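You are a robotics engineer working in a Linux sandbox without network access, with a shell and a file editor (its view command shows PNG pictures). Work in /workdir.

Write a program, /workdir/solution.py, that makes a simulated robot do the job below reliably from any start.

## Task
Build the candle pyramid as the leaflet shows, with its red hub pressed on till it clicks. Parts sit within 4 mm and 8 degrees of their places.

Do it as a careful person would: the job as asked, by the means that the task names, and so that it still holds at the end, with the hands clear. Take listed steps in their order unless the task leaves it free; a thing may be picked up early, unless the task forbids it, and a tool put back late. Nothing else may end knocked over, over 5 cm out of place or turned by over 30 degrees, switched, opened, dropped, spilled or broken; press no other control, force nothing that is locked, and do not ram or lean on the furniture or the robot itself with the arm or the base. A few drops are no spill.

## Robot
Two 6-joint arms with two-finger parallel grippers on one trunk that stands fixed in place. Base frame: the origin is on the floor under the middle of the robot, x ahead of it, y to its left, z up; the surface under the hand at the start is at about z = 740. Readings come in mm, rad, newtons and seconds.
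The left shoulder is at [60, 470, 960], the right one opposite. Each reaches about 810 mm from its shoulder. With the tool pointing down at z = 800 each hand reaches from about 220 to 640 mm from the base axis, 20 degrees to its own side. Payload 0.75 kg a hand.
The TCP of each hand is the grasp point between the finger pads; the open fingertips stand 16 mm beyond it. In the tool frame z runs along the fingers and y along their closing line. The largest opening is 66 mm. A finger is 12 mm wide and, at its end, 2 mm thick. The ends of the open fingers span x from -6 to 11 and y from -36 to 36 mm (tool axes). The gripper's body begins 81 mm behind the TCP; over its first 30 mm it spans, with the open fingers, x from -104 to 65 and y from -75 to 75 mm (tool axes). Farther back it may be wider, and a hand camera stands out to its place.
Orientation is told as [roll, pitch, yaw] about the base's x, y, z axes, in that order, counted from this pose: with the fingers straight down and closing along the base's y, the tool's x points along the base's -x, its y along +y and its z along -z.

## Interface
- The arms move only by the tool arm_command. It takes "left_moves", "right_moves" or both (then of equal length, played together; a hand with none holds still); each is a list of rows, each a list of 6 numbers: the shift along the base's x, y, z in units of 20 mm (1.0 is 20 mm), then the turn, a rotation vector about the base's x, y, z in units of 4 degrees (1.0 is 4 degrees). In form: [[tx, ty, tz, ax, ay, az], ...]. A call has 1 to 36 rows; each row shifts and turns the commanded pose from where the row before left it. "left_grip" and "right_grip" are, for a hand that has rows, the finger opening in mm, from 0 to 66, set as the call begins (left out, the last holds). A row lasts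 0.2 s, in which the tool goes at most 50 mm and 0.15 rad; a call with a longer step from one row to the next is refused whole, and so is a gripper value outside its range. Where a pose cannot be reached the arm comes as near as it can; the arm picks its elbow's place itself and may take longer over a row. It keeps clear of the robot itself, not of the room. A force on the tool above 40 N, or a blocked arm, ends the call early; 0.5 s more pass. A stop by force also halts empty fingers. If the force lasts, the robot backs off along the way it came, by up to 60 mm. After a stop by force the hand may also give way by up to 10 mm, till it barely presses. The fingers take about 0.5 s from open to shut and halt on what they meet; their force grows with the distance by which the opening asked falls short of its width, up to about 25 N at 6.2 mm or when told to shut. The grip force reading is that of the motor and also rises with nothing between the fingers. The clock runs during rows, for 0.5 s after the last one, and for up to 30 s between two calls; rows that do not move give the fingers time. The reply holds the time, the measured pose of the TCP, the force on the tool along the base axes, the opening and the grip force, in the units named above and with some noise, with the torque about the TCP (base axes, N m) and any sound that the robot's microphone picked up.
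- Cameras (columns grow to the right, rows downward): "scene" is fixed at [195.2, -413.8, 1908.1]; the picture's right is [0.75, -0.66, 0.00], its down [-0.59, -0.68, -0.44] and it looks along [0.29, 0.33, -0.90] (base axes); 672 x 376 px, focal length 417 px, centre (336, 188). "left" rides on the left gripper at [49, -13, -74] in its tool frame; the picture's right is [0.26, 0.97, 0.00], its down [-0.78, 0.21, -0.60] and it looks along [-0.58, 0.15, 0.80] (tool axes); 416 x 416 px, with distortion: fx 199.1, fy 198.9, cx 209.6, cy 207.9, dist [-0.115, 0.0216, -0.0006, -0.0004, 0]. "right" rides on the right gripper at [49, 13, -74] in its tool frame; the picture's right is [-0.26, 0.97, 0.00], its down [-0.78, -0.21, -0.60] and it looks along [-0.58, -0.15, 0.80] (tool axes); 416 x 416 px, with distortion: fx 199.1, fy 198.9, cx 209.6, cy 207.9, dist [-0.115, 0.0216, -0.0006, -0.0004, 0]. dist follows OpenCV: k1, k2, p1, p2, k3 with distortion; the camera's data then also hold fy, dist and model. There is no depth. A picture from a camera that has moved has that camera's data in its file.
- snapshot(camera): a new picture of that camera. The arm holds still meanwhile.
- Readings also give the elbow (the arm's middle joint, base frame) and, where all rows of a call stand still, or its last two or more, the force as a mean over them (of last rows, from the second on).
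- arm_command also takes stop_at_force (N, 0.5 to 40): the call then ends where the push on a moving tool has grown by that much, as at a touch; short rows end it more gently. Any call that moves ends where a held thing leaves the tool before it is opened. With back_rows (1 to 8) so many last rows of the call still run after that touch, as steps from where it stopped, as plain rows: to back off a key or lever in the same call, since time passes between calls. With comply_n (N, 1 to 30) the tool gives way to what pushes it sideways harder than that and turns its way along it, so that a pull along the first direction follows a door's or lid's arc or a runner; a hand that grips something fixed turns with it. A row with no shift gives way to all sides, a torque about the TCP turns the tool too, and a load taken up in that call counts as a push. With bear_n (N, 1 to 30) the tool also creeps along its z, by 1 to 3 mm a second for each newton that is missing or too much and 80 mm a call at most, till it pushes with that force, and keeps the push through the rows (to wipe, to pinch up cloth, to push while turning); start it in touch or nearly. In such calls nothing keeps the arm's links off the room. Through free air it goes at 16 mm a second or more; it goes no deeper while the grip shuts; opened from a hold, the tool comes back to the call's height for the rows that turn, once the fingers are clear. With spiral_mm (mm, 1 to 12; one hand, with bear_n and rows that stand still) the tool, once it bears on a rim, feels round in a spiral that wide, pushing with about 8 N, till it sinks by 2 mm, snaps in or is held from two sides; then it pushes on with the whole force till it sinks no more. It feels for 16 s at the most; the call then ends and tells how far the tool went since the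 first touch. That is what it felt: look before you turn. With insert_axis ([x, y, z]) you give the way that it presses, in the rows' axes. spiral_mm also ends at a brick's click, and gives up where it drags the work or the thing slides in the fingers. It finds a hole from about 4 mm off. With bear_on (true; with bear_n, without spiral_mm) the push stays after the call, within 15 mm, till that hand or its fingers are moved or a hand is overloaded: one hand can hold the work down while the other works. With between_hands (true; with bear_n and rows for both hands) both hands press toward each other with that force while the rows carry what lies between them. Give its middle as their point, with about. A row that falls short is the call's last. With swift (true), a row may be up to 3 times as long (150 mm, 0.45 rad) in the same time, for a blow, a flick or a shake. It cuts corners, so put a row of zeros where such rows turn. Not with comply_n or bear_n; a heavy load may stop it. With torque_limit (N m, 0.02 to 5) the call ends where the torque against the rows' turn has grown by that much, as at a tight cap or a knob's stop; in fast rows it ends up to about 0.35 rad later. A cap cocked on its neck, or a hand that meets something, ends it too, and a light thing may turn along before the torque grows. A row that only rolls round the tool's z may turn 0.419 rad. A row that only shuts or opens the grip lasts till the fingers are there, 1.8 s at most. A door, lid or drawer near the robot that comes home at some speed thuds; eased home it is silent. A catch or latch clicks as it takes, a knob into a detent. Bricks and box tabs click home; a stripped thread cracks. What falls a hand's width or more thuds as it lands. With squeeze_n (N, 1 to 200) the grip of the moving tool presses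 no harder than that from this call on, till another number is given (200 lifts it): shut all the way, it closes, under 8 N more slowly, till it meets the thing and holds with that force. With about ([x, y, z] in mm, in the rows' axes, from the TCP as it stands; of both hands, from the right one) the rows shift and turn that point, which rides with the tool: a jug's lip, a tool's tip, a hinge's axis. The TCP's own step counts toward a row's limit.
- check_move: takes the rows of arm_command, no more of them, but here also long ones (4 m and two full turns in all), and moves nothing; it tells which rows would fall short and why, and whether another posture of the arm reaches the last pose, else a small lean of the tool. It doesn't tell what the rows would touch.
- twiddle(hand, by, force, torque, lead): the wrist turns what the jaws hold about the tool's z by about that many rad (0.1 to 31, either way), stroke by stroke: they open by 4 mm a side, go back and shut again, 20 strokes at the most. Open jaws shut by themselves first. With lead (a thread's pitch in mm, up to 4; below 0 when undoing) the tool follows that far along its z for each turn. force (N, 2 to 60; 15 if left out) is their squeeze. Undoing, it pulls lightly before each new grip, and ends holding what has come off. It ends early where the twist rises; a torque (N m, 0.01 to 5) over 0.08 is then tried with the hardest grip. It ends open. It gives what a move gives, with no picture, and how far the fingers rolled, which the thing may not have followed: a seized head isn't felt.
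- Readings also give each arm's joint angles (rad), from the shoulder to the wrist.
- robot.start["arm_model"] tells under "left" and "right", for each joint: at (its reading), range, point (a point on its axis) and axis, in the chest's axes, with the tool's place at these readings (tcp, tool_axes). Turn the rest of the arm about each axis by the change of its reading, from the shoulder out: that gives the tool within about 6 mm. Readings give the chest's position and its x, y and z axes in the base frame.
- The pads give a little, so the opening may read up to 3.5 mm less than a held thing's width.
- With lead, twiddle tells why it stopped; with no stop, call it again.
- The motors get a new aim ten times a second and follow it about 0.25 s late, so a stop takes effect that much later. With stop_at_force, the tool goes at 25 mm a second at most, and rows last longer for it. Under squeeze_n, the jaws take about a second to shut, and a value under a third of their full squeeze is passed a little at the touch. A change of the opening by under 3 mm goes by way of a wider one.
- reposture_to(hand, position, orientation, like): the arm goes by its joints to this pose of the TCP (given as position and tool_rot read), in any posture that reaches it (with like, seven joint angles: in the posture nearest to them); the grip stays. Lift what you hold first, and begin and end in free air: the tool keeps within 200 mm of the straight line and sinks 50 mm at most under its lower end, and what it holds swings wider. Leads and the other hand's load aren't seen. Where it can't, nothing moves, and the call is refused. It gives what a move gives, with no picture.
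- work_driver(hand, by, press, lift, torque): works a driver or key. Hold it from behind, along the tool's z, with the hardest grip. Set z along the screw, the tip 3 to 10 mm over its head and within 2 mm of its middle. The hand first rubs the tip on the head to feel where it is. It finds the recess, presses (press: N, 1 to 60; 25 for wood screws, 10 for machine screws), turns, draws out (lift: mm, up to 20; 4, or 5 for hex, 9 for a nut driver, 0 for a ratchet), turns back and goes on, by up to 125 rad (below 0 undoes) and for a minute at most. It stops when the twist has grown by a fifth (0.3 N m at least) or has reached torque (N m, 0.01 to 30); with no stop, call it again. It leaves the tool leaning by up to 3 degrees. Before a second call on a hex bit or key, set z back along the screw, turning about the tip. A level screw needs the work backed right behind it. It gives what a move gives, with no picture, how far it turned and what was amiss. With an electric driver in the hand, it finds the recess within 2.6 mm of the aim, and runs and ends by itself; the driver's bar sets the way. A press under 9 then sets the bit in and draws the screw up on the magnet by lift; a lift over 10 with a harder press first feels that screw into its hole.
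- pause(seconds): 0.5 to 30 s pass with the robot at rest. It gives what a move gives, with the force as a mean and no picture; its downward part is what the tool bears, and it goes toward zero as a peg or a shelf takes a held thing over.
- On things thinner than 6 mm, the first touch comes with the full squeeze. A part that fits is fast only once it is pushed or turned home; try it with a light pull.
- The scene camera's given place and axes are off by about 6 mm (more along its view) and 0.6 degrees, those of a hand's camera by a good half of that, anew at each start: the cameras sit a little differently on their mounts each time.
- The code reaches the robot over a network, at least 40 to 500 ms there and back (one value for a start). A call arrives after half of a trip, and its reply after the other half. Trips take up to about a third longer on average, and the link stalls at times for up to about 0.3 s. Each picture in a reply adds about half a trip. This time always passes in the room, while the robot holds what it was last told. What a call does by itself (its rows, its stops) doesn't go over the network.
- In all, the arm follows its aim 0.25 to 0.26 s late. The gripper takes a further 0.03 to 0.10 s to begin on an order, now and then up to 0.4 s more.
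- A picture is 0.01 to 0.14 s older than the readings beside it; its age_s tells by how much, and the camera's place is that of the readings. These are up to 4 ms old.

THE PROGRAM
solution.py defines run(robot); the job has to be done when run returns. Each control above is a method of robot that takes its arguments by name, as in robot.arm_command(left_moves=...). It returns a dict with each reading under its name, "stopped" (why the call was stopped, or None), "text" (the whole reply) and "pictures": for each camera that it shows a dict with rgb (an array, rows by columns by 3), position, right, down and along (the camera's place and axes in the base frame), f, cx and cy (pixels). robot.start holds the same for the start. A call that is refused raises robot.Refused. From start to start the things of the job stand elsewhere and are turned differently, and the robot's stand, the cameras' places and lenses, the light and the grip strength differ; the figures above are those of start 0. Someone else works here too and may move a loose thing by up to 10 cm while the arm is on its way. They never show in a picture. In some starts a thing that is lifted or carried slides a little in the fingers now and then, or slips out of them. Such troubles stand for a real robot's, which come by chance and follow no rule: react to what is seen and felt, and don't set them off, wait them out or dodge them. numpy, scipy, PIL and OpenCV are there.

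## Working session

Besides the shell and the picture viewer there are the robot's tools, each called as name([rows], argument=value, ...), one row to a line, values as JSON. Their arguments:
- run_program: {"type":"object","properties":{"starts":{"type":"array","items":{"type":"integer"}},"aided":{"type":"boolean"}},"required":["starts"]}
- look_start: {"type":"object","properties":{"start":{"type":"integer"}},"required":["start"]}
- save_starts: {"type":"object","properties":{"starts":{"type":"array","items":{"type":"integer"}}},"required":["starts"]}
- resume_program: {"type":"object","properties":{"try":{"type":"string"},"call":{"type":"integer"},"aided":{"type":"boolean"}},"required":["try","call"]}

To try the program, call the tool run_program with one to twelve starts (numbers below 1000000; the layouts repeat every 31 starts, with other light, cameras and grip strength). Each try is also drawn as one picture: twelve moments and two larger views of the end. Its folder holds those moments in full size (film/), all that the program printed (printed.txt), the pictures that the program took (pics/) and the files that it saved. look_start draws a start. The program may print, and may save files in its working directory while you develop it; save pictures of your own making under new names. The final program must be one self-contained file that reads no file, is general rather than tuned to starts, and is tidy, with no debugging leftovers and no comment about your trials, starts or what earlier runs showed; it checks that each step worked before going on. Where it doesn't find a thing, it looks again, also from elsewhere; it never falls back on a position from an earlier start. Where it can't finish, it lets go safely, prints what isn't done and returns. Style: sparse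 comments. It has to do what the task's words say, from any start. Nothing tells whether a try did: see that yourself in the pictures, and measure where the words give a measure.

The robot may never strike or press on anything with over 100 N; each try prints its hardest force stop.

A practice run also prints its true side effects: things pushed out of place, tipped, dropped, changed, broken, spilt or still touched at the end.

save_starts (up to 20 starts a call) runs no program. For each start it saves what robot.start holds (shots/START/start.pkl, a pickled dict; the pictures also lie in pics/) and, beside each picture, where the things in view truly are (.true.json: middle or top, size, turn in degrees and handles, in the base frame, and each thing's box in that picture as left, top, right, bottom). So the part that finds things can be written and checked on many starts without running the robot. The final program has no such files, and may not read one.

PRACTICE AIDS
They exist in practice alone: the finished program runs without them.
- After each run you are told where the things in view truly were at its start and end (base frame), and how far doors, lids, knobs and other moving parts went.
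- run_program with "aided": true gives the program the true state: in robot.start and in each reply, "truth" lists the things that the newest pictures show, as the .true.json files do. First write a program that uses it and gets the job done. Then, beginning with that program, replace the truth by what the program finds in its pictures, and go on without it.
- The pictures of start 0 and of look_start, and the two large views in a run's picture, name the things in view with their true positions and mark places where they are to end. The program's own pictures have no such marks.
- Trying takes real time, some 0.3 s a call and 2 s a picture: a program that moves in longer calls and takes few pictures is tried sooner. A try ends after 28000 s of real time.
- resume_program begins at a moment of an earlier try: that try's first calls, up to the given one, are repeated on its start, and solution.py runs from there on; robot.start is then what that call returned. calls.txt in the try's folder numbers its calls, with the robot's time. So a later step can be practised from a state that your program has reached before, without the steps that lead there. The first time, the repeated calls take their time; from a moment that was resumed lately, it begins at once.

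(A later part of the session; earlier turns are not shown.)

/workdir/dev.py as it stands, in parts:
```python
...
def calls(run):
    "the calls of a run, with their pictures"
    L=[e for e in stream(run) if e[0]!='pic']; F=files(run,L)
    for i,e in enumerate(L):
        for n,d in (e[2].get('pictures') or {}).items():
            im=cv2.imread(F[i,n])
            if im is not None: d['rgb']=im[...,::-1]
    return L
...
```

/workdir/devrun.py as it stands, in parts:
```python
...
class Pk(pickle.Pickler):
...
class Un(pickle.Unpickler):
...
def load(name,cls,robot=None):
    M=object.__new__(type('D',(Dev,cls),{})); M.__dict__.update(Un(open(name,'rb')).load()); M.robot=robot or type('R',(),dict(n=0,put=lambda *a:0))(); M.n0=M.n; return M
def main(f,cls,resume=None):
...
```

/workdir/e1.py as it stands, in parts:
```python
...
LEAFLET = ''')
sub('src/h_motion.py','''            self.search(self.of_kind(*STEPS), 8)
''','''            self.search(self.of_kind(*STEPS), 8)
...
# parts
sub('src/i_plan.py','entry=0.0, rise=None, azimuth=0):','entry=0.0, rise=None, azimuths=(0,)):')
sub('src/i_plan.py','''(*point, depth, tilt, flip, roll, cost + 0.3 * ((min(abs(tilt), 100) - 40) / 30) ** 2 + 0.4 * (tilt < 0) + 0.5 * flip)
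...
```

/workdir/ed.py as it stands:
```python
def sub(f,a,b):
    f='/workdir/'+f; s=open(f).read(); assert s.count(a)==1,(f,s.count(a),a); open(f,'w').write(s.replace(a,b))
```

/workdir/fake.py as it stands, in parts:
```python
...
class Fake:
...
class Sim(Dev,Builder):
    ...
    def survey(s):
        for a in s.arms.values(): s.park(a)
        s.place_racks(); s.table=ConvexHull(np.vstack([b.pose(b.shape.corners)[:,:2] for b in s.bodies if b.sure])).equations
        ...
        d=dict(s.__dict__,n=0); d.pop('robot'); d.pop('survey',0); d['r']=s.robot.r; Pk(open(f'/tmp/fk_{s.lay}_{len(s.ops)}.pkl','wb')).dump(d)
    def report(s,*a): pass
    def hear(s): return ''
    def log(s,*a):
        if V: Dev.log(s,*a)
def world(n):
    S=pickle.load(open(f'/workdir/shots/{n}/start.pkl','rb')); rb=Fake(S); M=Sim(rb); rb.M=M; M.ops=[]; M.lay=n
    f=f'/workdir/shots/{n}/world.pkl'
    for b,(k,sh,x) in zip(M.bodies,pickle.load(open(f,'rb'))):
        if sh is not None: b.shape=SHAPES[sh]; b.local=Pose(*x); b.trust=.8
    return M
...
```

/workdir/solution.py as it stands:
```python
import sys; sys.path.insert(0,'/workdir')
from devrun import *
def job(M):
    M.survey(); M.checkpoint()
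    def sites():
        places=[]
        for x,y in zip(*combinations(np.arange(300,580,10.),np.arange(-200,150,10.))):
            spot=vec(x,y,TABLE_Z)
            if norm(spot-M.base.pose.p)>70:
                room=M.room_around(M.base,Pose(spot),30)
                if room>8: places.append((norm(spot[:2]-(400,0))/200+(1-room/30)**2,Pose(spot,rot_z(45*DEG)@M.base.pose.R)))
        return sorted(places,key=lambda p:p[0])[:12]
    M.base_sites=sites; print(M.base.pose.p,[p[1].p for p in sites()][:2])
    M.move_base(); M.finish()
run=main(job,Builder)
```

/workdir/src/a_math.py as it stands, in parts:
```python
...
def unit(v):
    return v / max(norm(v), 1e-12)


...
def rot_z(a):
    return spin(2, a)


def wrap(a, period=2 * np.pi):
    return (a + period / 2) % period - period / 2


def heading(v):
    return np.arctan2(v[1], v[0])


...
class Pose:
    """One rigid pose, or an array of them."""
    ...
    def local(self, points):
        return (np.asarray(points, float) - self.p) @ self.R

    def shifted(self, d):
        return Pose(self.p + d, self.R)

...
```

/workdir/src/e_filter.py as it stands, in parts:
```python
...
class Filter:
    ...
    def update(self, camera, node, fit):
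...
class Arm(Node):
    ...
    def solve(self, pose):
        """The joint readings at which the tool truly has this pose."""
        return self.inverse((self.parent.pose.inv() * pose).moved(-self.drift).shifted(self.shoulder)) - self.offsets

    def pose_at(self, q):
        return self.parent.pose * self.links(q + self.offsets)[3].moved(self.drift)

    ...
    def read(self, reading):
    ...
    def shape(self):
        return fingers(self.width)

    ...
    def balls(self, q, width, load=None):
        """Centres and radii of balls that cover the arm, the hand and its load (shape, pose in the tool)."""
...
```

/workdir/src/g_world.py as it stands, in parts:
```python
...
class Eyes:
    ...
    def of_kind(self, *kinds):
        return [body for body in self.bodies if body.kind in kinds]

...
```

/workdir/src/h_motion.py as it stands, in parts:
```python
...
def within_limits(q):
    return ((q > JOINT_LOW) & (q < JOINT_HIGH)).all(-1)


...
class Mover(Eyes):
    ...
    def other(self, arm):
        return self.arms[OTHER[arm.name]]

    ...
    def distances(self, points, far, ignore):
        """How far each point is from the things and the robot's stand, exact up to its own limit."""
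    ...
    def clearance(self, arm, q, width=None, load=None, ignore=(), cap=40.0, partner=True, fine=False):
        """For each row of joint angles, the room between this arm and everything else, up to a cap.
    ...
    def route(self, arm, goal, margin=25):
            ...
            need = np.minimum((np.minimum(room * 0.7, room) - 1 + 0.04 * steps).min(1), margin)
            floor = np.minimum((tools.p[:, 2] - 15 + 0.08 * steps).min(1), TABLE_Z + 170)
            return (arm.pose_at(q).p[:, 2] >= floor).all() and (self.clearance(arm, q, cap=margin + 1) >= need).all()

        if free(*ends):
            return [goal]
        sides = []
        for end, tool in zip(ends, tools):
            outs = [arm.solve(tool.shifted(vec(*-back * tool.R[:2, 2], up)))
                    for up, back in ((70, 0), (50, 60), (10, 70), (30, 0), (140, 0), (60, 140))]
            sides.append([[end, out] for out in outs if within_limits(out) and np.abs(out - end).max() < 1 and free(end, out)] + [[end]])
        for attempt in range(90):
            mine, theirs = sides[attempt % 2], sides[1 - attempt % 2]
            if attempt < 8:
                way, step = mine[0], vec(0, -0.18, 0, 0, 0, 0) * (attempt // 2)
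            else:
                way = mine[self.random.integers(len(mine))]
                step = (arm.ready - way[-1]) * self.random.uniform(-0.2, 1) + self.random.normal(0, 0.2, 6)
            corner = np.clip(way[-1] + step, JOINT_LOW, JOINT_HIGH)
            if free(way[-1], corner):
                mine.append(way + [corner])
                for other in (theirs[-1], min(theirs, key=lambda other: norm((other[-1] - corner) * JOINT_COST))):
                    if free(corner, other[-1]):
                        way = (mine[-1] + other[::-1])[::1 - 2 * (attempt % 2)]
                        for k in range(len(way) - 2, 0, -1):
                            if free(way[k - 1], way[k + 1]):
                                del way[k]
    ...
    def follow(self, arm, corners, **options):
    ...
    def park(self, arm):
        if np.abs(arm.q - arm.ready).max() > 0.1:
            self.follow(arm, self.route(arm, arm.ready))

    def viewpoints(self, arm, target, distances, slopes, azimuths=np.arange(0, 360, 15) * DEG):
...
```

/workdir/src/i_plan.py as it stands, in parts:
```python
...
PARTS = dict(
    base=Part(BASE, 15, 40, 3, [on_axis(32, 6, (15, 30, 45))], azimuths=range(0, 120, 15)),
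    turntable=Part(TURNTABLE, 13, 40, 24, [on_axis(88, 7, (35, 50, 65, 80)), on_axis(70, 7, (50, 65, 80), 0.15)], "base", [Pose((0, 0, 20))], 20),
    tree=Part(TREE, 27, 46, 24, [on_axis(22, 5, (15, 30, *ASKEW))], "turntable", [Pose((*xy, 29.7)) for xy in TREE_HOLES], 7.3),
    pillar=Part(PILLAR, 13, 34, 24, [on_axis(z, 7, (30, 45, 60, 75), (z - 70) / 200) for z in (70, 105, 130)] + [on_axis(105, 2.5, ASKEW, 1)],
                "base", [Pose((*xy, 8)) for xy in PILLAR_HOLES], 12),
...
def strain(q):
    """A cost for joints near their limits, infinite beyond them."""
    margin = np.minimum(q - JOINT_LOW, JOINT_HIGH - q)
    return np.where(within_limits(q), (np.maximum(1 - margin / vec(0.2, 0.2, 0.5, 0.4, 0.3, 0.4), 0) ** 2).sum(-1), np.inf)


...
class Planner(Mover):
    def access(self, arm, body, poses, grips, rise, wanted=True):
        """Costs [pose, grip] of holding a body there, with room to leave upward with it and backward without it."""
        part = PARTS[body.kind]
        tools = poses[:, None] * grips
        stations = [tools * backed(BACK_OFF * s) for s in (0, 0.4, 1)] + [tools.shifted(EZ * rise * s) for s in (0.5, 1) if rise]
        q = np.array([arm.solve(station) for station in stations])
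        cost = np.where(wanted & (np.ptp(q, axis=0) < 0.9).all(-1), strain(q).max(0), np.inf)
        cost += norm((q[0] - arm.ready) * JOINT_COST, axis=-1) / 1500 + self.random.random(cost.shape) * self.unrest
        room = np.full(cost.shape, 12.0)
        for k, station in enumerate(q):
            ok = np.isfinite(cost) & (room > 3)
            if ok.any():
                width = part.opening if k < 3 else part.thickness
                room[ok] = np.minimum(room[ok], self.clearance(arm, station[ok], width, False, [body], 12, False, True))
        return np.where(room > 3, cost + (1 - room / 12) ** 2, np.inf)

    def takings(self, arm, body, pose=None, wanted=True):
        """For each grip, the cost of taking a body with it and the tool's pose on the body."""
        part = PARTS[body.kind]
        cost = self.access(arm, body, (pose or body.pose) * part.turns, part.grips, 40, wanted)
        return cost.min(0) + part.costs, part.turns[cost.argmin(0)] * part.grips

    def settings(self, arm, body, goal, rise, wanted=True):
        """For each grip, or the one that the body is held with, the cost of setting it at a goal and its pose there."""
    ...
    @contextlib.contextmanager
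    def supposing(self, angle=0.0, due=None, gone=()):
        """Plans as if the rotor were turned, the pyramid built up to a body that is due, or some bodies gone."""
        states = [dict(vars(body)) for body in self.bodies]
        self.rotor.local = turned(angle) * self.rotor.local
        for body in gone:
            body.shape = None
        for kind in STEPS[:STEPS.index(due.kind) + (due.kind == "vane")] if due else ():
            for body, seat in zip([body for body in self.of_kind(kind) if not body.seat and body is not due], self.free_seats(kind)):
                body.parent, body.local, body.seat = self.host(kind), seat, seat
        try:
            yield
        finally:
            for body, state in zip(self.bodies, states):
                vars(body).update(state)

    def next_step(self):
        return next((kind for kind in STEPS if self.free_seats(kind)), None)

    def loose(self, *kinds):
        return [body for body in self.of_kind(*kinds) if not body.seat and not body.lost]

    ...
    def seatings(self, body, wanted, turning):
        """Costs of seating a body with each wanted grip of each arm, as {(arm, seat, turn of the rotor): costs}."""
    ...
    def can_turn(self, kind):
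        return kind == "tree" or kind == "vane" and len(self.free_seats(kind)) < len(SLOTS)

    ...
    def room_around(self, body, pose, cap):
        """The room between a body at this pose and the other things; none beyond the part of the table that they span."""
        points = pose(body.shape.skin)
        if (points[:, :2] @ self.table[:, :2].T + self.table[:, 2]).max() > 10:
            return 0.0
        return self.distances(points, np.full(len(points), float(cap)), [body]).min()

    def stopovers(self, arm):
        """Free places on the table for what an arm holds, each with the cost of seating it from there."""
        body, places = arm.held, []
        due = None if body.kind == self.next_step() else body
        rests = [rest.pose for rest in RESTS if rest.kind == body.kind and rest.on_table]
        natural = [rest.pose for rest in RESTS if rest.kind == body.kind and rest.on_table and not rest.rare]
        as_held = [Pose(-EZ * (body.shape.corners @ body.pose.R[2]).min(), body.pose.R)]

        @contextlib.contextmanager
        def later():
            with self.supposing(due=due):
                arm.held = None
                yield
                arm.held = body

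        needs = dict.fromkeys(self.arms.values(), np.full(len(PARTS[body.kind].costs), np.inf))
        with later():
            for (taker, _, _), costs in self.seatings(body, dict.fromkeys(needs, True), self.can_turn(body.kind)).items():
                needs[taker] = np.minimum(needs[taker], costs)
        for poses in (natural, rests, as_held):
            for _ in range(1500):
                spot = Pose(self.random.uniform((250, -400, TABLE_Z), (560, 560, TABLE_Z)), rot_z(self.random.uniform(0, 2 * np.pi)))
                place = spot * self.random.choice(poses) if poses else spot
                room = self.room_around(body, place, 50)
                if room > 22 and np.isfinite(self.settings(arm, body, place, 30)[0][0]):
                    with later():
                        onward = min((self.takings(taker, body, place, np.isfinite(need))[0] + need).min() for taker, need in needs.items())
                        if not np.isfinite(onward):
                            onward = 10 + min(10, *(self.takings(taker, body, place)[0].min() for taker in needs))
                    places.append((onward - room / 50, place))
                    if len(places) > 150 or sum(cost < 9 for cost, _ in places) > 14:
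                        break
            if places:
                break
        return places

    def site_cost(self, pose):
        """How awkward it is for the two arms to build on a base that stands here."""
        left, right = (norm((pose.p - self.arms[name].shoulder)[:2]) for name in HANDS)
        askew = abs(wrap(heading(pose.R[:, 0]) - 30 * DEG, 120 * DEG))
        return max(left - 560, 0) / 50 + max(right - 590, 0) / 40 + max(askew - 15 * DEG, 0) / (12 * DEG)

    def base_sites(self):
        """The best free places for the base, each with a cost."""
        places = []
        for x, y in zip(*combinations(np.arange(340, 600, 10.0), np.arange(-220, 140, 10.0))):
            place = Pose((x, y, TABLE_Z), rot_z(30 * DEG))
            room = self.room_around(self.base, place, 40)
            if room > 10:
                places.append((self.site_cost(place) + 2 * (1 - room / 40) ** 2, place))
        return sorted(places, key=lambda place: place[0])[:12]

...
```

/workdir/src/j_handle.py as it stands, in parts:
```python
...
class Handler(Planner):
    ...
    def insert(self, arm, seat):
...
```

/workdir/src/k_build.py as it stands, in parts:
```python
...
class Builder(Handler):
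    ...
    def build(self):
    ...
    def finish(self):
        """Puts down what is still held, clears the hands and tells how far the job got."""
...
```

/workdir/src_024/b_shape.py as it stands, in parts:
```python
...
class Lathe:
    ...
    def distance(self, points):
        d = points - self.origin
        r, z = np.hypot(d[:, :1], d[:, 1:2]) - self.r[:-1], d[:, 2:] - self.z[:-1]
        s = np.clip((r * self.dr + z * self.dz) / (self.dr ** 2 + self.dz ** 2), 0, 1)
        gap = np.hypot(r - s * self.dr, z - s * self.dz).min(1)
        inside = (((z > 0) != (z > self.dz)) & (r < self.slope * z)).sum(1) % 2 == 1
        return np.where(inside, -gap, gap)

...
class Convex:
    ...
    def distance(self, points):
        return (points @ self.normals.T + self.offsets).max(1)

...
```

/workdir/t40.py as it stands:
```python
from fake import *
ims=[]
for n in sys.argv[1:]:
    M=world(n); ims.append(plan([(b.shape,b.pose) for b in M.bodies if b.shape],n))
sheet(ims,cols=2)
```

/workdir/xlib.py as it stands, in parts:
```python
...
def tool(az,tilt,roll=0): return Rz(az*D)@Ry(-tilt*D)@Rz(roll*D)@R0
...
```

```bash
cd /workdir; cat > e2.py <<'EOF'
s=open('src/i_plan.py').read()
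a=s.index('    def stopovers'); b=s.index('    def site_cost')
s=s[:a]+'''    def stopovers(self, arm):
        """Free places on the table for what an arm holds, each with the cost of seating it from there."""
        body, part, places = arm.held, PARTS[arm.held.kind], []
        due = None if body.kind == self.next_step() else body
        needs = dict.fromkeys(self.arms.values(), np.full(len(part.costs), 12.0))
        with self.supposing(due=due, empty=arm):
            for (taker, _, _), costs in self.seatings(body, dict.fromkeys(needs, True), self.can_turn(body.kind)).items():
                needs[taker] = np.minimum(needs[taker], costs)
        rests = [rest for rest in RESTS if rest.kind == body.kind and rest.on_table]
        as_held = Pose(-EZ * (body.shape.corners @ body.pose.R[2]).min(), body.pose.R)
        for poses in ([rest.pose for rest in rests if not rest.rare], [rest.pose for rest in rests], [as_held]):
            options = []
            for pose in poses:
                spots = Pose(self.random.uniform((250, -400, TABLE_Z), (580, 560, TABLE_Z), (2500, 3)), rot_z(self.random.uniform(0, 2 * np.pi, 2500))) * pose
                spots = spots[self.distances(spots(body.shape.centre[None])[:, 0], np.full(2500, 35.0), [body]) > 30]
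                cost = strain(arm.solve(spots[:, None] * part.turns[::4] * body.local.inv())).min(1)
                spots, cost = spots[np.isfinite(cost)], cost[np.isfinite(cost)]
                tools = spots[:, None, None] * part.turns[::4, None] * part.grips
                cost += np.min([(strain(taker.solve(tools)) + need).min((1, 2), initial=20) for taker, need in needs.items()], 0)
                options += zip(cost + self.random.random(len(cost)), spots)
            for _, place in sorted(options, key=lambda option: option[0]):
                room = self.room_around(body, place, 50)
                if room > 20 and np.isfinite(self.settings(arm, body, place, 30)[0][0]):
                    with self.supposing(due=due, empty=arm):
                        onward = min((self.takings(taker, body, place, need < 12)[0] + need).min() for taker, need in needs.items())
                    places.append((min(onward, 12 + len(places) / 20) - room / 50, place))
                    if len(places) > 60 or sum(cost < 8 for cost, _ in places) > 9:
                        break
            if places:
                break
        return places

'''+s[b:]
s=s.replace('''due=None, gone=()):
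        """Plans as if the rotor were turned, the pyramid built up to a body that is due, or some bodies gone."""
        states = [dict(vars(body)) for body in self.bodies]
''','''due=None, gone=(), empty=None):
        """Plans as if the rotor were turned, the pyramid built up to a body that is due, some bodies gone or a hand empty."""
        states = {node: dict(vars(node)) for node in [*self.bodies, *self.arms.values()]}
        if empty:
            empty.held, gone = None, ()
''').replace('''            empty.held, gone = None, ()
''','''            empty.held = None
''').replace('''            for body, state in zip(self.bodies, states):
                vars(body).update(state)
''','''            for node, state in states.items():
                vars(node).update(state)
''')
open('src/i_plan.py','w').write(s)
EOF
python e2.py; (V=1 timeout 200 python -u fake.py 27 > /tmp/f1.txt &) ;  V=1 timeout 200 python -u fake.py 4 > /tmp/f2.txt; sleep 3; cat /tmp/f1.txt /tmp/f2.txt | grep -v 'at grip\|closed\|lifted\|sits\|take\|pillar\|candle' | cut -c1-190 | head -90
```

```text
2 site [429. -87. 740.] 2.16 []
2 turntable [(0.81, 'right', 0)]
18 tree [(0.9, 'right', 0), (1.03, 'left', 0), (1.01, 'left', 0)]
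33 tree [(1.03, 'left', 0), (1.01, 'left', 0)]
49 tree [(1.11, 'left', 0)]
114 yoke [(0.84, 'right', 0)]
197 hub [(0.77, 'right', 0)]
213 vane [(1.48, 'left', 0), (2.5, 'left', 0)]
229 vane [(2.25, 'left', -40), (2.51, 'left', -100), (2.48, 'left', 100), (2.21, 'left', 40), (2.13, 'left', -20)]
238 turned right -20.0 [ -0.  -0.   0.   0.   0. -20.]
238 vane [(1.79, 'left', 0), (1.64, 'left', 0)]
254 vane [(2.35, 'left', 0), (2.92, 'left', -80), (3.08, 'left', 120), (2.82, 'left', 60)]
272 vane [(2.98, 'left', -80), (3.15, 'left', 120), (2.88, 'left', 60)]
281 turned left 60.0 [ 0.  0.  0. -0. -0. 60.]
281 vane [(3.06, 'left', 0), (2.22, 'left', 0)]
296 vane []
303 put down vane 3.33 [533. 343. 756.] 36.0
309 vane [(3.7, 'left', 0), (4.08, 'left', -100)]
325 vane []
332 put down vane 0.87 [ 382. -425.  756.] 36.0
340 vane [(1.96, 'right', 0)]
The pyramid is built.
27 Rtu Rtr Ltr Ltr Rpi Rpi Rpi Ryo Lca Rca Lca Lca Rhu Lva T-20 Lva Lva T60 Lva Lva down Lva Rva down Rva | base moved 0 calls 363 pics 288 t 998 cpu 52
2 site [ 470. -198.  740.] 4.47 []
8 put down vane 1.5 [ 275. -333.  756.] 36.0
15 site [ 470. -198.  740.] 4.47 []
15 turntable [(0.69, 'right', 0)]
30 tree [(1.14, 'right', 0), (1.03, 'right', 0), (0.97, 'right', 0)]
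45 tree [(1.19, 'right', 0), (1.08, 'right', 0)]
60 tree [(4.19, 'left', 60)]
69 turned right 60.0 [ 0.    0.02  0.   -0.    0.   60.  ]
69 tree [(3.53, 'left', 0)]
131 yoke [(0.74, 'right', 0)]
4 Rva down Rtu Rtr Rtr T60 Ltr Rpi Rpi Rpi Ryo Rca Rca Lca down Lca down Lca down Lca down Lca down Lca down Lca down Lca down Lca down Lca down | base moved 0 calls 306 pics 209 t 718 cpu 9
```

```bash
cd /workdir; cat > t44.py <<'EOF'
from fake import *
ims=[]
for n in range(31):
    M=world(n); M.survey(); c=M.site_cost(M.base.pose); S=M.base_sites()
    with M.supposing(gone=M.loose('tree','vane','yoke','hub')): S2=M.base_sites()
    f=lambda S:'%.1f %s'%(S[0][0],S[0][1].p[:2]) if S else None
    print(n,M.base.pose.p[:2].round(),'yaw %d'%(wrap(heading(M.base.pose.R[:,0])-30*DEG,120*DEG)/DEG),'dL %d dR %d'%tuple(norm((M.base.pose.p-M.arms[h].shoulder)[:2]) for h in HANDS),'%.1f'%c,'|',f(S),'|',f(S2))
EOF
python t44.py; python t40.py 4 8
```

```text
0 [483.   2.] yaw 5 dL 630 dR 633 2.5 | 0.7 [420.   0.] | 0.1 [380.  10.]
1 [ 501. -100.] yaw 2 dL 720 dR 575 3.2 | 3.2 [500. -80.] | 2.8 [ 410. -130.]
2 [411. -51.] yaw 26 dL 628 dR 546 2.3 | 1.3 [400. -40.] | 1.3 [400. -40.]
3 [398.   3.] yaw -52 dL 576 dR 581 3.5 | 0.2 [390.  20.] | 0.0 [340. -10.]
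4 [ 470. -198.] yaw 0 dL 783 dR 491 4.5 | 4.1 [ 420. -190.] | 4.0 [ 430. -190.]
5 [ 411. -130.] yaw 2 dL 694 dR 488 2.7 | 2.7 [ 390. -140.] | 2.2 [ 340. -140.]
6 [468.  41.] yaw -56 dL 592 dR 653 5.7 | 2.2 [440.  10.] | 0.0 [340. -10.]
7 [ 404. -157.] yaw -2 dL 715 dR 465 3.1 | 4.3 [ 380. -190.] | 2.7 [ 360. -150.]
8 [ 417. -154.] yaw 0 dL 719 dR 476 3.2 | 2.9 [ 390. -150.] | 2.3 [ 340. -140.]
9 [315. -11.] yaw 32 dL 544 dR 525 1.4 | 0.0 [340. -10.] | 0.0 [340. -10.]
10 [501.  11.] yaw 5 dL 636 dR 652 3.1 | 0.9 [430. -10.] | 0.9 [430. -10.]
11 [489. -55.] yaw 0 dL 678 dR 596 2.5 | 2.3 [450. -60.] | 1.2 [370. -60.]
12 [ 532. -120.] yaw -4 dL 755 dR 587 3.9 | 3.5 [510. -90.] | 1.9 [ 380. -100.]
13 [497. -87.] yaw 1 dL 708 dR 581 3.0 | 2.9 [480. -90.] | 2.6 [ 360. -150.]
14 [419. -96.] yaw 0 dL 670 dR 518 2.2 | 1.9 [380. -90.] | 1.7 [360. -90.]
15 [ 472. -102.] yaw -2 dL 705 dR 552 2.9 | 2.4 [ 430. -100.] | 1.7 [370. -90.]
16 [415. -72.] yaw 6 dL 647 dR 533 1.7 | 1.1 [390. -40.] | 0.6 [340. -40.]
17 [573. -87.] yaw -28 dL 757 dR 640 6.4 | 3.3 [510. -90.] | 1.1 [350. -60.]
18 [390.  -4.] yaw 0 dL 577 dR 570 0.4 | 0.2 [380.  10.] | 0.1 [340.   0.]
19 [ 341. -102.] yaw 0 dL 637 dR 463 1.5 | 1.4 [340. -90.] | 1.4 [340. -90.]
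20 [586. -29.] yaw -57 dL 724 dR 686 9.2 | 2.4 [470. -50.] | 0.7 [390. -20.]
21 [312. -45.] yaw 21 dL 573 dR 494 0.8 | 0.6 [340. -40.] | 0.6 [340. -40.]
22 [481. -28.] yaw 1 dL 652 dR 610 2.4 | 0.8 [370. -40.] | 0.8 [370. -40.]
23 [380.  -1.] yaw -1 dL 569 dR 567 0.2 | 0.1 [360.   0.] | 0.0 [360.   0.]
24 [420.   6.] yaw -58 dL 587 dR 597 4.4 | 0.9 [420.   0.] | 0.0 [340. -10.]
25 [ 393. -142.] yaw 8 dL 696 dR 467 2.7 | 2.4 [ 340. -140.] | 2.4 [ 340. -140.]
26 [430.  14.] yaw 3 dL 586 dR 609 1.0 | 0.3 [400.  10.] | 0.0 [340. -10.]
27 [429. -87.] yaw 2 dL 668 dR 531 2.2 | 1.1 [410. -20.] | 0.2 [340. -20.]
28 [486. -51.] yaw 0 dL 672 dR 597 2.5 | 1.2 [360. -40.] | 0.6 [360. -30.]
29 [ 482. -111.] yaw -4 dL 718 dR 553 3.2 | 2.0 [ 360. -110.] | 1.4 [360. -70.]
30 [344.  35.] yaw -29 dL 519 dR 579 1.2 | 0.0 [340.  30.] | 0.0 [340. -10.]
```

View /workdir/v/a.png

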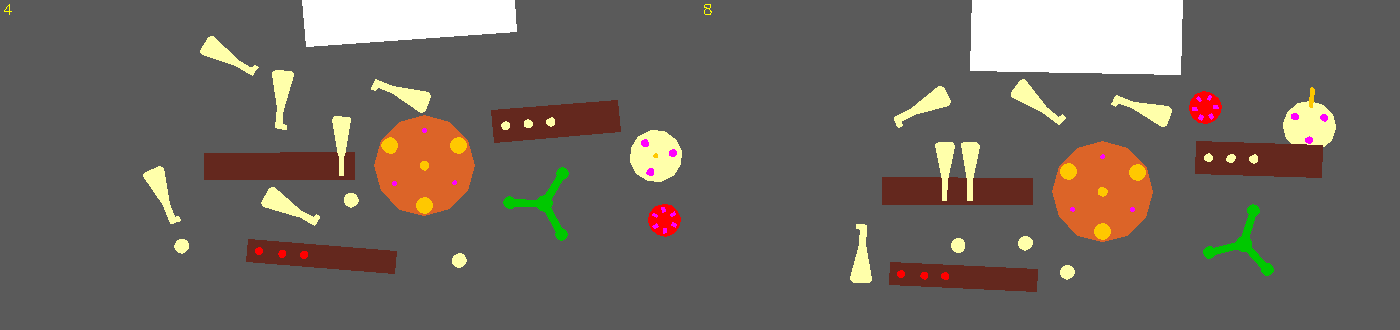

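```bash
cd /workdir; cat > e3.py <<'EOF'
from ed import sub
sub('src/i_plan.py','''        return max(left - 560, 0) / 50 + max(right - 590, 0) / 40 + max(askew - 15 * DEG, 0) / (12 * DEG)
''','''        cups = pose(np.column_stack([CUPS, np.zeros(3)]))
        far_cup = norm((cups[cups[:, 1].argmax()] - self.arms["left"].shoulder)[:2])
        return np.maximum(vec(left - 560, right - 590, far_cup - 685, askew / DEG - 15), 0) @ (1 / vec(50, 40, 15, 12))
''')
sub('src/i_plan.py','''            place = Pose((x, y, TABLE_Z), rot_z(30 * DEG))
''','''            place = min((Pose((x, y, TABLE_Z), rot_z(yaw * DEG)) for yaw in (30, 42)), key=self.site_cost)
''')
EOF
python e3.py; cat > fa.sh <<'EOF'
#!/bin/bash
# fa.sh layouts... -> /tmp/fa_N.txt
printf '%s\n' "$@" | xargs -P2 -I{} sh -c 'V=1 timeout 400 python -u fake.py {} > /tmp/fa_{}.txt 2>&1'
for n in "$@"; do grep 'trying\|Not in\|Error' /tmp/fa_$n.txt | sort | uniq -c; tail -1 /tmp/fa_$n.txt | sed 's/Rpi Rpi Rpi Ryo/P/;s/ | base moved/ b/;s/calls.*pics/p/'; done
EOF
chmod +x fa.sh; ./fa.sh 1 4 5 6 7 8 11 12 13 14 15 17 18 19 21 22 23 24 25 26 28 30
```

```text
Still running in the background as job /tmp/bash_jobs.1000/1425aafd0344 (pid 8481).
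```

```bash
cat /tmp/bash_jobs.1000/1425aafd0344/stdout
```

```text
      1 Not in place: 4 x vane
      2 vane: no free way; trying again
      1 yoke: no free way; trying again
1 Rtu Ltr Rtr Lva down T120 Ltr P Ryo Rca Lca Lca Rhu Rva Lva down Lva down Lva down Rva Lva down down down Lva down Lva down Lva down Lva down Lva down Lva down Lva down Lva down b 0 p 279 t 1039 cpu 118
4 Rba down Rva down Rtu Rtr Rtr Ltr P Lca Rca Rca Rhu Rva Rva Rva Lva down Rva Lva down Rva Lva down Rva b 62 p 286 t 1035 cpu 67
      2 vane: no free way; trying again
5 Rtu Rtr Ltr T60 Ltr P Rca Lca Lca Rhu Rva T-20 Lva Lva T-80 Lva Lva down Rva Rva Rva Rva down Rva b 0 p 277 t 997 cpu 65
6 Lba down Rtu Ltr Ltr T-20 Ltr P Lca Rca Lca Lca Rhu Lva Lva Lva T40 Lva T60 Lva T-80 Rva b 27 p 288 t 1026 cpu 44
      1 vane: no free way; trying again
7 Rtu Rtr Ltr T60 Ltr P Lca Lca Rca Rhu Rva Lva down Rva Lva down down T-100 Rva Lva down Rva Lva down Rva Lva down Lva down Rva b 0 p 298 t 1109 cpu 111
8 Rva down Rtu Rtr Rtr Ltr P Lca Lca Rca Rhu Rva Lva down Rva Lva down Rva Lva down Rva Lva down Lva down Rva Rva down T40 Rva b 0 p 301 t 1122 cpu 95
      2 vane: no free way; trying again
11 Rtu Rtr Ltr T80 Ltr P Lca Lca Rca Lca Rhu Lva T100 Lva T80 Lva Lva down down down Lva Lva down Rva DRAG T-120 T-40 Lva b 0 p 298 t 1071 cpu 68
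      1 vane: no free way; trying again
12 Rba down Rtu Rtr Ltr T40 Ltr P Rca Lca Lca Rhu Rva Lva down Rva Lva down T-100 Rva Lva down down Rva Lva down Rva Lva down T60 Rva b 37 p 301 t 1100 cpu 90
      6 vane: no free way; trying again
13 Rtu Rtr Rtr Ltr P Rca Lca Lca Rhu Lva T40 Lva Lva down down Rva Lva down down down down down down T20 Rva Lva down T-80 Rva Lva down Rva b 0 p 289 t 1106 cpu 133
14 Rtu Rtr Ltr Ltr P Rca Lca Lca Rhu Lva Lva T-40 Rva Lva Lva T-40 Lva b 0 p 262 t 892 cpu 39
      8 vane: no free way; trying again
15 Rtu Rtr Rtr T60 Ltr P Rca Lca Lca Rhu Lva down Rva T20 Lva Lva down T-80 Rva Lva down Lva down Rva Lva down Rva Lva down T-60 Rva Rva Rva T-20 Rva Rva T-100 Rva Rva b 0 p 310 t 1252 cpu 132
17 Rba down Rtu Rtr Ltr Ltr P Lca Rca Lca Lca Rhu Rva T-80 Rva Lva down Rva Lva down Rva Lva down Rva Lva down T40 Rva b 63 p 306 t 1071 cpu 81
18 Rtu Ltr Rtr Ltr P Lca Rca Lca Lca Rhu Lva Lva Lva T20 Lva T60 Lva Lva down Lva b 0 p 282 t 926 cpu 32
19 Rtu Ltr Ltr Rtr P Lca Rca Lca Lca Rhu Lva Lva Lva T60 Lva T60 Lva T120 T40 Lva b 0 p 282 t 990 cpu 32
21 Rtu Ltr Ltr Rtr P Lca Rca Lca Lca Rhu Lva Rva Lva T-20 Lva T80 Lva Lva down T60 Lva b 0 p 285 t 1047 cpu 34
22 Rba down Rtu Ltr Ltr T-60 Ltr P Lca Rca Lca Lca Rhu Lva Lva T20 Lva Lva Lva T80 Lva b 112 p 285 t 929 cpu 32
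23 Rtu Ltr Ltr Rtr P Lca Rca Lca Lca Rhu Lva Lva Lva Lva T-100 Lva Lva down Lva b 0 p 279 t 971 cpu 35
24 Lba down Rtu Ltr Ltr Ltr P Lca Rca Lca Lca Rhu Lva Lva Lva Lva T-20 Rva T-40 Lva b 25 p 282 t 985 cpu 32
25 Rtu Rtr Ltr Rtr P Lca Rca Lca Lca Rhu Rva Rva Lva T-60 Lva T-80 Lva Lva down T-140 T-60 Lva b 0 p 288 t 1036 cpu 36
26 Rtu Rtr Ltr Ltr P Lca Rca Lca Lca Rhu Lva Lva Lva T20 Lva T80 Lva Lva down Lva b 0 p 282 t 949 cpu 42
28 Rtu Rtr Ltr Ltr P Lca Lca Rca Lca Rhu Lva T-120 Lva T-80 Lva T-60 Lva Lva down Rva Lva down Rva b 0 p 291 t 1045 cpu 47
30 Rtu Ltr Ltr Ltr P Lca Rca Lca Lca Rhu Lva Lva Lva Lva T20 Lva Lva down Lva b 0 p 279 t 967 cpu 35
```

```bash
cd /workdir; cat >> fake.py <<'EOF'
EOF
python - <<'EOF'
from ed import sub
sub('fake.py','''    def report(s,*a): pass
''','''    def report(s,*a): pass
    def route(s,arm,goal,*a):
        r=super().route(arm,goal,*a)
        if not r and V:
            print('NOWAY',s.tag,arm.name,'held' if arm.held else '',[f.name for f in traceback.extract_stack()[-5:-1]],arm.q,goal,s.clearance(arm,np.array([arm.q,goal])),arm.pose.p.round(),arm.pose_at(goal).p.round(),'other',s.other(arm).pose.p.round())
            d=dict(s.__dict__,n=0,goal=goal,armname=arm.name); d.pop('robot'); d.pop('survey',0); d['r']=s.robot.r; Pk(open(f'/tmp/nw_{s.lay}_{s.robot.n}.pkl','wb')).dump(d)
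        return r
''')
EOF
./fa.sh 1 13 15 11 >/dev/null; grep -h -B1 'no free' /tmp/fa_{1,13,15,11}.txt | grep NOWAY | cut -c1-260; ls /tmp/nw_*
```

```text
NOWAY pick yoke left  ['pick', 'approach', 'travel', 'park'] [ 1.23  0.96  1.09 -1.09  0.62 -1.66] [-0.13 -0.42  1.93  0.03  1.43 -0.13] [38.94 40.  ] [ 378. -125.  825.] [ 330.  500. 1080.] other [ 463. -186.  863.]
NOWAY down vane left held ['put_down', 'put_down', 'hover', 'travel'] [-0.35  0.63  1.77  0.94  1.11 -1.4 ] [ 1.    1.03  0.97  0.9   0.71 -0.47] [35.07 13.17] [496. 474. 812.] [ 333. -145.  802.] other [ 330. -500. 1080.]
NOWAY down vane left held ['put_down', 'put_down', 'hover', 'travel'] [-0.35  0.63  1.77  0.94  1.11 -1.4 ] [1.08 1.03 0.98 0.52 0.38 0.22] [35.07 10.24] [496. 474. 812.] [ 358. -166.  802.] other [ 330. -500. 1080.]
NOWAY down vane left held ['put_down', 'put_down', 'hover', 'travel'] [ 0.41  0.35  1.95 -0.14  0.62  0.5 ] [1.05 0.96 1.02 0.63 0.87 0.23] [21.74 21.3 ] [457. 317. 825.] [ 293. -118.  803.] other [ 330. -500. 1080.]
NOWAY down vane left held ['put_down', 'put_down', 'hover', 'travel'] [ 0.94  0.7   1.4  -0.56  0.8   1.28] [ 0.95  1.03  0.91  0.73  1.22 -0.59] [12.56 10.31] [451.  66. 824.] [297. -77. 803.] other [ 330. -500. 1080.]
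NOWAY down vane left held ['put_down', 'put_down', 'hover', 'travel'] [ 0.94  0.64  1.38 -0.53  0.87  1.23] [1.2  1.08 0.81 0.29 0.62 0.68] [24.28 27.84] [451.  66. 859.] [ 283. -193.  803.] other [ 330. -500. 1080.]
NOWAY down vane left held ['put_down', 'put_down', 'hover', 'travel'] [ 0.94  0.64  1.38 -0.53  0.87  1.23] [1.12 0.86 1.24 0.69 0.55 0.06] [24.28  8.38] [451.  66. 859.] [ 277. -127.  803.] other [ 330. -500. 1080.]
NOWAY down vane left held ['put_down', 'put_down', 'hover', 'travel'] [ 0.94  0.64  1.38 -0.53  0.87  1.23] [ 1.05  1.    0.97  0.7   0.83 -0.13] [24.28 18.86] [451.  66. 859.] [ 296. -135.  803.] other [ 330. -500. 1080.]
NOWAY down vane left held ['put_down', 'put_down', 'hover', 'travel'] [ 0.94  0.64  1.38 -0.53  0.87  1.23] [1.15 0.92 1.13 0.49 0.5  0.4 ] [24.28 12.34] [451.  66. 859.] [ 290. -148.  803.] other [ 330. -500. 1080.]
NOWAY set vane right held ['advance', 'insert', 'hover', 'travel'] [ 1.02  0.89  1.15 -0.19  1.75  1.74] [ 0.72  0.45  1.13  0.01  1.04 -0.02] [12.23 12.51] [ 311. -134.  811.] [ 496.  -82. 1027.] other [ 330.  500. 1080.]
NOWAY pick vane right  ['pick', 'pick', 'approach', 'travel'] [ 0.75 -0.06  1.97 -0.1   0.45  0.14] [ 1.11  0.71  1.54 -0.44  1.45  1.45] [18.3  12.55] [ 405. -158. 1021.] [ 304. -164.  808.] other [ 330.  500. 1080.]
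NOWAY pick vane right  ['pick', 'pick', 'approach', 'travel'] [ 0.76 -0.19  2.   -0.1   0.56  0.13] [ 1.11  0.71  1.54 -0.44  1.45  1.45] [40.   12.55] [ 381. -179. 1053.] [ 304. -164.  808.] other [ 330.  500. 1080.]
NOWAY pick vane right  ['pick', 'pick', 'approach', 'travel'] [ 0.76 -0.19  2.   -0.1   0.56  0.13] [ 1.11  0.71  1.54 -0.44  1.45  1.45] [40.   12.55] [ 381. -179. 1053.] [ 304. -164.  808.] other [ 330.  500. 1080.]
NOWAY pick vane right  ['pick', 'pick', 'approach', 'travel'] [0.35 0.17 1.7  0.81 0.99 1.74] [ 1.11  0.71  1.54 -0.44  1.45  1.45] [18.04 11.19] [ 457. -194. 1016.] [ 304. -164.  808.] other [ 330.  500. 1080.]
NOWAY pick vane right  ['pick', 'pick', 'approach', 'travel'] [0.28 0.1  1.69 0.79 1.1  1.76] [ 1.09  0.71  1.53 -0.45  1.44  1.44] [40.    7.81] [ 451. -225. 1048.] [ 314. -168.  806.] other [ 330.  500. 1080.]
NOWAY pick vane right  ['pick', 'pick', 'approach', 'travel'] [ 0.88  0.43  1.08 -0.2   1.48  0.9 ] [ 1.11  0.71  1.54 -0.44  1.45  1.45] [28.79 13.28] [ 413. -101. 1034.] [ 304. -164.  808.] other [ 330.  500. 1080.]
NOWAY set vane right held ['advance', 'insert', 'hover', 'travel'] [ 1.12  0.65  1.75 -0.72  1.31  1.6 ] [ 0.86  0.44  1.26 -0.67  0.97  1.07] [18.33 12.85] [ 330. -200.  808.] [ 512. -100. 1025.] other [ 330.  500. 1080.]
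NOWAY down vane left held ['put_down', 'put_down', 'hover', 'travel'] [ 0.94  0.67  1.59 -1.09  0.68  1.82] [ 1.03  0.92  1.2   1.03  0.62 -0.61] [ 7.49 11.19] [472.  93. 823.] [ 303. -127.  802.] other [ 330. -500. 1080.]
NOWAY down vane left held ['put_down', 'put_down', 'hover', 'travel'] [ 0.94  0.6   1.58 -1.01  0.72  1.72] [ 1.    0.91  1.22  1.04  0.71 -0.71] [10.71  6.16] [472.  93. 858.] [ 303. -112.  802.] other [ 330. -500. 1080.]
/tmp/nw_11_297.pkl
/tmp/nw_11_300.pkl
/tmp/nw_13_248.pkl
/tmp/nw_13_280.pkl
/tmp/nw_13_281.pkl
/tmp/nw_13_284.pkl
/tmp/nw_13_286.pkl
/tmp/nw_13_288.pkl
/tmp/nw_13_290.pkl
/tmp/nw_15_288.pkl
/tmp/nw_15_334.pkl
/tmp/nw_15_385.pkl
/tmp/nw_15_402.pkl
/tmp/nw_15_406.pkl
/tmp/nw_15_408.pkl
/tmp/nw_15_418.pkl
/tmp/nw_15_422.pkl
/tmp/nw_15_432.pkl
/tmp/nw_15_441.pkl
/tmp/nw_1_132.pkl
/tmp/nw_1_300.pkl
/tmp/nw_1_302.pkl
```

```bash
cd /workdir; cat > e4.py <<'EOF'
from ed import sub
sub('src/h_motion.py','''            outs = [arm.solve(tool.shifted(vec(*-back * tool.R[:2, 2], up)))
                    for up, back in ((70, 0), (50, 60), (10, 70), (30, 0), (140, 0), (60, 140))]
''','''            back, home, away = (unit(way * (1, 1, 0)) for way in (-tool.R[:, 2], arm.shoulder - tool.p, tool.p - self.base.pose.p))
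            outs = [arm.solve(tool.shifted(EZ * up + far * way)) for up, far, way in (
                (70, 0, back), (50, 45, back), (10, 50, back), (30, 0, back), (140, 0, back), (60, 100, back),
                (40, 70, home), (100, 120, home), (30, 50, away), (110, 80, away), (15, 30, away))]
''')
sub('src/h_motion.py','''        for attempt in range(90):''','''        for attempt in range(200):''')
sub('src/h_motion.py','''                way, step = mine[0], vec(0, -0.18, 0, 0, 0, 0) * (attempt // 2)
            else:
                way = mine[self.random.integers(len(mine))]
                step = (arm.ready - way[-1]) * self.random.uniform(-0.2, 1) + self.random.normal(0, 0.2, 6)
''','''                way, step = mine[0], vec(0, -0.18, 0, 0, 0, 0) * (attempt // 2)
            else:
                way = mine[self.random.integers(len(mine))]
                step = ((arm.ready - way[-1]) * self.random.uniform(-0.2, 1) + self.random.normal(0, 0.2, 6)) * self.random.uniform(0.2, 1)
''')
sub('src/h_motion.py','''        if np.abs(arm.q - arm.ready).max() > 0.1:
            self.follow(arm, self.route(arm, arm.ready))
''','''        """Takes an arm to its rest; the other one goes first if it is in the way."""
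        if np.abs(arm.q - arm.ready).max() > 0.1:
            other, corners = self.other(arm), self.route(arm, arm.ready)
            if not corners:
                self.follow(other, self.route(other, other.ready))
            self.follow(arm, corners or self.route(arm, arm.ready))
''')
EOF
python e4.py; cat > t45.py <<'EOF'
from fake import *
for f in sorted(glob.glob('/tmp/nw_*')):
    M=object.__new__(Sim); M.__dict__.update(Un(open(f,'rb')).load()); M.robot=Fake(M.r); M.robot.M=M
    t=time.time(); r=Mover.route(M,M.arms[M.armname],M.goal); print(f[8:-4],r and len(r),'%.1fs'%(time.time()-t),end=' | ',flush=True)
EOF
python t45.py
```

```text
11_297 3 1.4s | 11_300 3 1.4s | 13_248 None 7.4s | 13_280 None 6.0s | 13_281 5 3.5s | 13_284 None 5.0s | 13_286 4 3.4s | 13_288 None 4.4s | 13_290 None 4.5s | 15_288 3 0.5s | 15_334 3 0.4s | 15_385 None 8.2s | 15_402 None 2.4s | 15_406 None 2.3s | 15_408 3 0.9s | 15_418 None 2.8s | 15_422 None 3.2s | 15_432 None 2.6s | 15_441 None 3.1s | 1_132 2 2.4s | 1_300 None 5.4s | 1_302 None 5.8s | 
```

```bash
cd /workdir; cat > t46.py <<'EOF'
from fake import *
for f in sys.argv[1:]:
    M=object.__new__(Sim); M.__dict__.update(Un(open(f'/tmp/nw_{f}.pkl','rb')).load()); M.robot=Fake(M.r); M.robot.M=M
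    a=M.arms[M.armname]; T=a.pose_at(M.goal); print(f,T.p.round(),'z',T.R[:,2],'x',T.R[:,0],'base',M.base.pose.p.round())
    for d in [(0,0,0),(0,0,30),(0,0,70),(0,0,140),(-50,0,30),(0,50*-a.sign,30),(-50,100*-a.sign,60)]:
        q=a.solve(T.shifted(vec(*d))); (c,),r=a.balls(q[None],a.width,(a.held.shape,a.held.local) if a.held else None)
        o=[]
        for k,s,x in [(b.kind,b.shape,b.pose) for b in M.bodies if b.shape and b is not a.held]+[('stand',STAND,Pose())]:
            g=s.distance(x.local(c),np.full(len(c),200.))-r; o.append((round(g.min()),k,int(g.argmin()),int(r[g.argmin()])))
        print('  ',d,within_limits(q),sorted(o)[:3])
EOF
python t46.py 15_402 13_280 1_300
```

```text
15_402 [ 304. -164.  808.] z [ 0.17 -0.6  -0.78] x [-0.96  0.07 -0.27] base [ 472. -102.  740.]
   (0, 0, 0) True [(13, 'vane', 15, 42), (33, 'vane', 30, 24), (33, 'vane', 36, 1)]
   (0, 0, 30) True [(8, 'vane', 31, 24), (22, 'vane', 30, 24), (38, 'hub', 31, 24)]
   (0, 0, 70) True [(-18, 'vane', 33, 24), (26, 'vane', 31, 24), (41, 'hub', 31, 24)]
   (0, 0, 140) True [(8, 'vane', 22, 19), (41, 'vane', 64, 10), (55, 'vane', 31, 24)]
   (-50, 0, 30) True [(16, 'vane', 31, 24), (21, 'stand', 11, 19), (41, 'vane', 30, 24)]
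   (0, -50, 30) True [(-15, 'vane', 30, 24), (14, 'vane', 15, 42), (26, 'yoke', 31, 24)]
   (-50, -100, 60) True [(12, 'vane', 31, 24), (46, 'stand', 75, 13), (60, 'vane', 33, 24)]
13_280 [297. -77. 803.] z [-0.46 -0.42 -0.78] x [-0.36  0.89 -0.27] base [497. -87. 740.]
   (0, 0, 0) True [(10, 'vane', 32, 24), (24, 'candle', 22, 19), (35, 'yoke', 9, 44)]
   (0, 0, 30) True [(-14, 'vane', 32, 24), (37, 'candle', 22, 19), (41, 'yoke', 22, 19)]
   (0, 0, 70) True [(-20, 'vane', 31, 24), (39, 'yoke', 22, 19), (42, 'pillar', 22, 19)]
   (0, 0, 140) True [(15, 'vane', 73, 13), (41, 'yoke', 22, 19), (61, 'hub', 22, 19)]
   (-50, 0, 30) True [(0, 'vane', 31, 24), (47, 'stand', 142, 1), (64, 'rack', 51, 3)]
   (0, 50, 30) True [(5, 'vane', 30, 24), (43, 'yoke', 33, 24), (44, 'rack', 86, 1)]
   (-50, 100, 60) True [(42, 'vane', 31, 24), (47, 'stand', 142, 1), (75, 'rack', 158, 1)]
1_300 [ 333. -145.  802.] z [-0.15 -0.72 -0.68] x [-0.67  0.58 -0.46] base [ 501. -100.  740.]
   (0, 0, 0) True [(13, 'candle', 22, 19), (13, 'vane', 30, 24), (30, 'hub', 31, 24)]
   (0, 0, 30) True [(-10, 'vane', 30, 24), (23, 'hub', 31, 24), (25, 'candle', 22, 19)]
   (0, 0, 70) True [(-14, 'vane', 33, 24), (26, 'hub', 31, 24), (26, 'vane', 31, 24)]
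   (0, 0, 140) True [(-11, 'vane', 73, 13), (40, 'yoke', 22, 19), (52, 'hub', 22, 19)]
   (-50, 0, 30) True [(-10, 'vane', 30, 24), (54, 'stand', 10, 19), (57, 'candle', 22, 19)]
   (0, 50, 30) True [(2, 'vane', 30, 24), (15, 'yoke', 31, 24), (29, 'pillar', 31, 24)]
   (-50, 100, 60) True [(38, 'vane', 31, 24), (54, 'stand', 10, 19), (75, 'rack', 86, 1)]
```

```bash
cd /workdir; cat > e5.py <<'EOF'
from ed import sub
sub('src/i_plan.py','''        return np.where(room > 3, cost + (1 - room / 12) ** 2, np.inf)
''','''        cost = np.where(room > 3, cost + (1 - room / 12) ** 2, np.inf)
        ok = np.isfinite(cost) & (tools.p[..., 2] < TABLE_Z + 150)
        if ok.any() and any(vane.seat for vane in self.of_kind("vane")):
            overhead = [self.clearance(arm, arm.solve(tools[ok].shifted(EZ * up)), None, False, [body], 20, False) for up in (75, 110, 150)]
            cost[ok] += np.clip(20 - np.min(overhead, 0), 0, 30) / 7
        return cost
''')
sub('src/i_plan.py','''        """Costs [pose, grip] of holding a body there, with room to leave upward with it and backward without it."""''',
'''        """Costs [pose, grip] of holding a body there, with room to leave upward with it and backward without it.

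        A hand that would be tucked under the vanes is hard to get out, which costs extra.
        """''')
sub('src/i_plan.py','''                if room > 20 and np.isfinite(self.settings(arm, body, place, 30)[0][0]):
''','''                setting = self.settings(arm, body, place, 30)[0][0] if room > 20 else np.inf
                if np.isfinite(setting):
''')
sub('src/i_plan.py','''(min(onward, 12 + len(places) / 20) - room / 50, place))
                    if len(places) > 60 or sum(cost < 8 for cost, _ in places) > 9:
''','''(setting + min(onward, 14 + len(places) / 20) - room / 50, place))
                    if len(places) > 70 or sum(cost < 6 for cost, _ in places) > 7:
''')
sub('src/i_plan.py','''                options += zip(cost + self.random.random(len(cost)), spots)
''','''                cost += np.maximum(250 - norm(spots.p - self.base.pose.p, axis=1), 0) / 30
                options += zip(cost + self.random.random(len(cost)), spots)
''')
EOF
python e5.py; rm /tmp/nw_*; ./fa.sh 1 13 15 11 7 8 5 12
```

```text
1 Rtu Ltr Rtr Lva down T120 Ltr P Rca Lca Lca Rhu Rva Lva down Rva Lva down Rva Lva down T-60 Rva Lva down Lva down T-60 Rva Lva down Lva down T-120 Rva b 0 p 316 t 1228 cpu 83
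13 Rtu Rtr Rtr Ltr P Rca Lca Lca Rhu Lva T40 Lva Lva down Rva Lva down Rva Lva down Lva down T-40 Rva Lva down Lva down T-140 T-60 Rva b 0 p 304 t 1136 cpu 62
      1 Not in place: 1 x vane
15 Rtu Rtr Rtr T60 Ltr P Rca Lca Lca Rhu Lva down Lva T-100 Lva Lva down T-140 T-100 Lva Lva down Lva down Rva Lva down Lva Lva down Lva down Lva down Lva down Lva down Lva down Lva down Lva down Lva down Lva down b 0 p 342 t 1213 cpu 89
11 Rtu Rtr Ltr T80 Ltr P Lca Lca Rca Lca Rhu Lva T100 Lva T80 Lva Lva down Lva Lva down T-100 T-20 Lva DRAG T-140 T-60 Lva b 0 p 304 t 1104 cpu 50
7 Rtu Rtr Ltr T60 Ltr P Lca Lca Rca Rhu Rva Lva down Rva Lva down Rva Lva down Rva Lva down Rva Lva down Lva down T-60 Rva b 0 p 298 t 1115 cpu 97
8 Rva down Rtu Rtr Rtr Ltr P Lca Lca Rca Rhu Rva Lva down Rva Lva down Lva down Rva Lva down Lva down Rva Lva down Lva down Rva Rva down T20 Rva b 0 p 313 t 1188 cpu 106
5 Rtu Rtr Ltr T60 Ltr P Rca Lca Lca Rhu Rva T-20 Lva Lva T-80 Lva Lva down Rva Rva down Rva b 0 p 277 t 1024 cpu 44
12 Rba down Rtu Rtr Ltr T40 Ltr P Rca Lca Lca Rhu Rva Lva down Rva Lva down T-100 Rva Lva down Rva Lva down Rva Lva down T-80 Rva b 37 p 301 t 1069 cpu 56
```

```bash
cd /workdir; cat > e6.py <<'EOF'
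from ed import sub
sub('src/i_plan.py','''        return np.maximum(vec(left - 560, right - 590, far_cup - 685, askew / DEG - 15), 0) @ (1 / vec(50, 40, 15, 12))
''','''        hand_over = np.interp(left, (675, 700), (0, 2))
        return hand_over + np.maximum(vec(left - 560, right - 590, far_cup - 685, askew / DEG - 15), 0) @ (1 / vec(50, 40, 15, 12))
''')
EOF
python e6.py; cat > full.py <<'EOF'
import sys; sys.path.insert(0,'/workdir')
from devrun import *
def job(M): M.build(); M.finish()
run=main(job,Builder)
EOF
cp full.py solution.py; ./fa.sh 15 29
```

```text
15 Rba down Rtu Ltr Rtr Ltr P Rca Lca Lca Rhu Lva Lva T-40 Lva T-60 Lva Lva T-120 T-40 Lva b 52 p 274 t 924 cpu 34
29 Rba down Rtu Ltr Ltr Rtr P Lca Rca Lca Lca Rhu Lva Lva Lva Lva down T60 Lva Lva down Lva DRAG T-80 Lva down Lva b 121 p 301 t 1076 cpu 43
```

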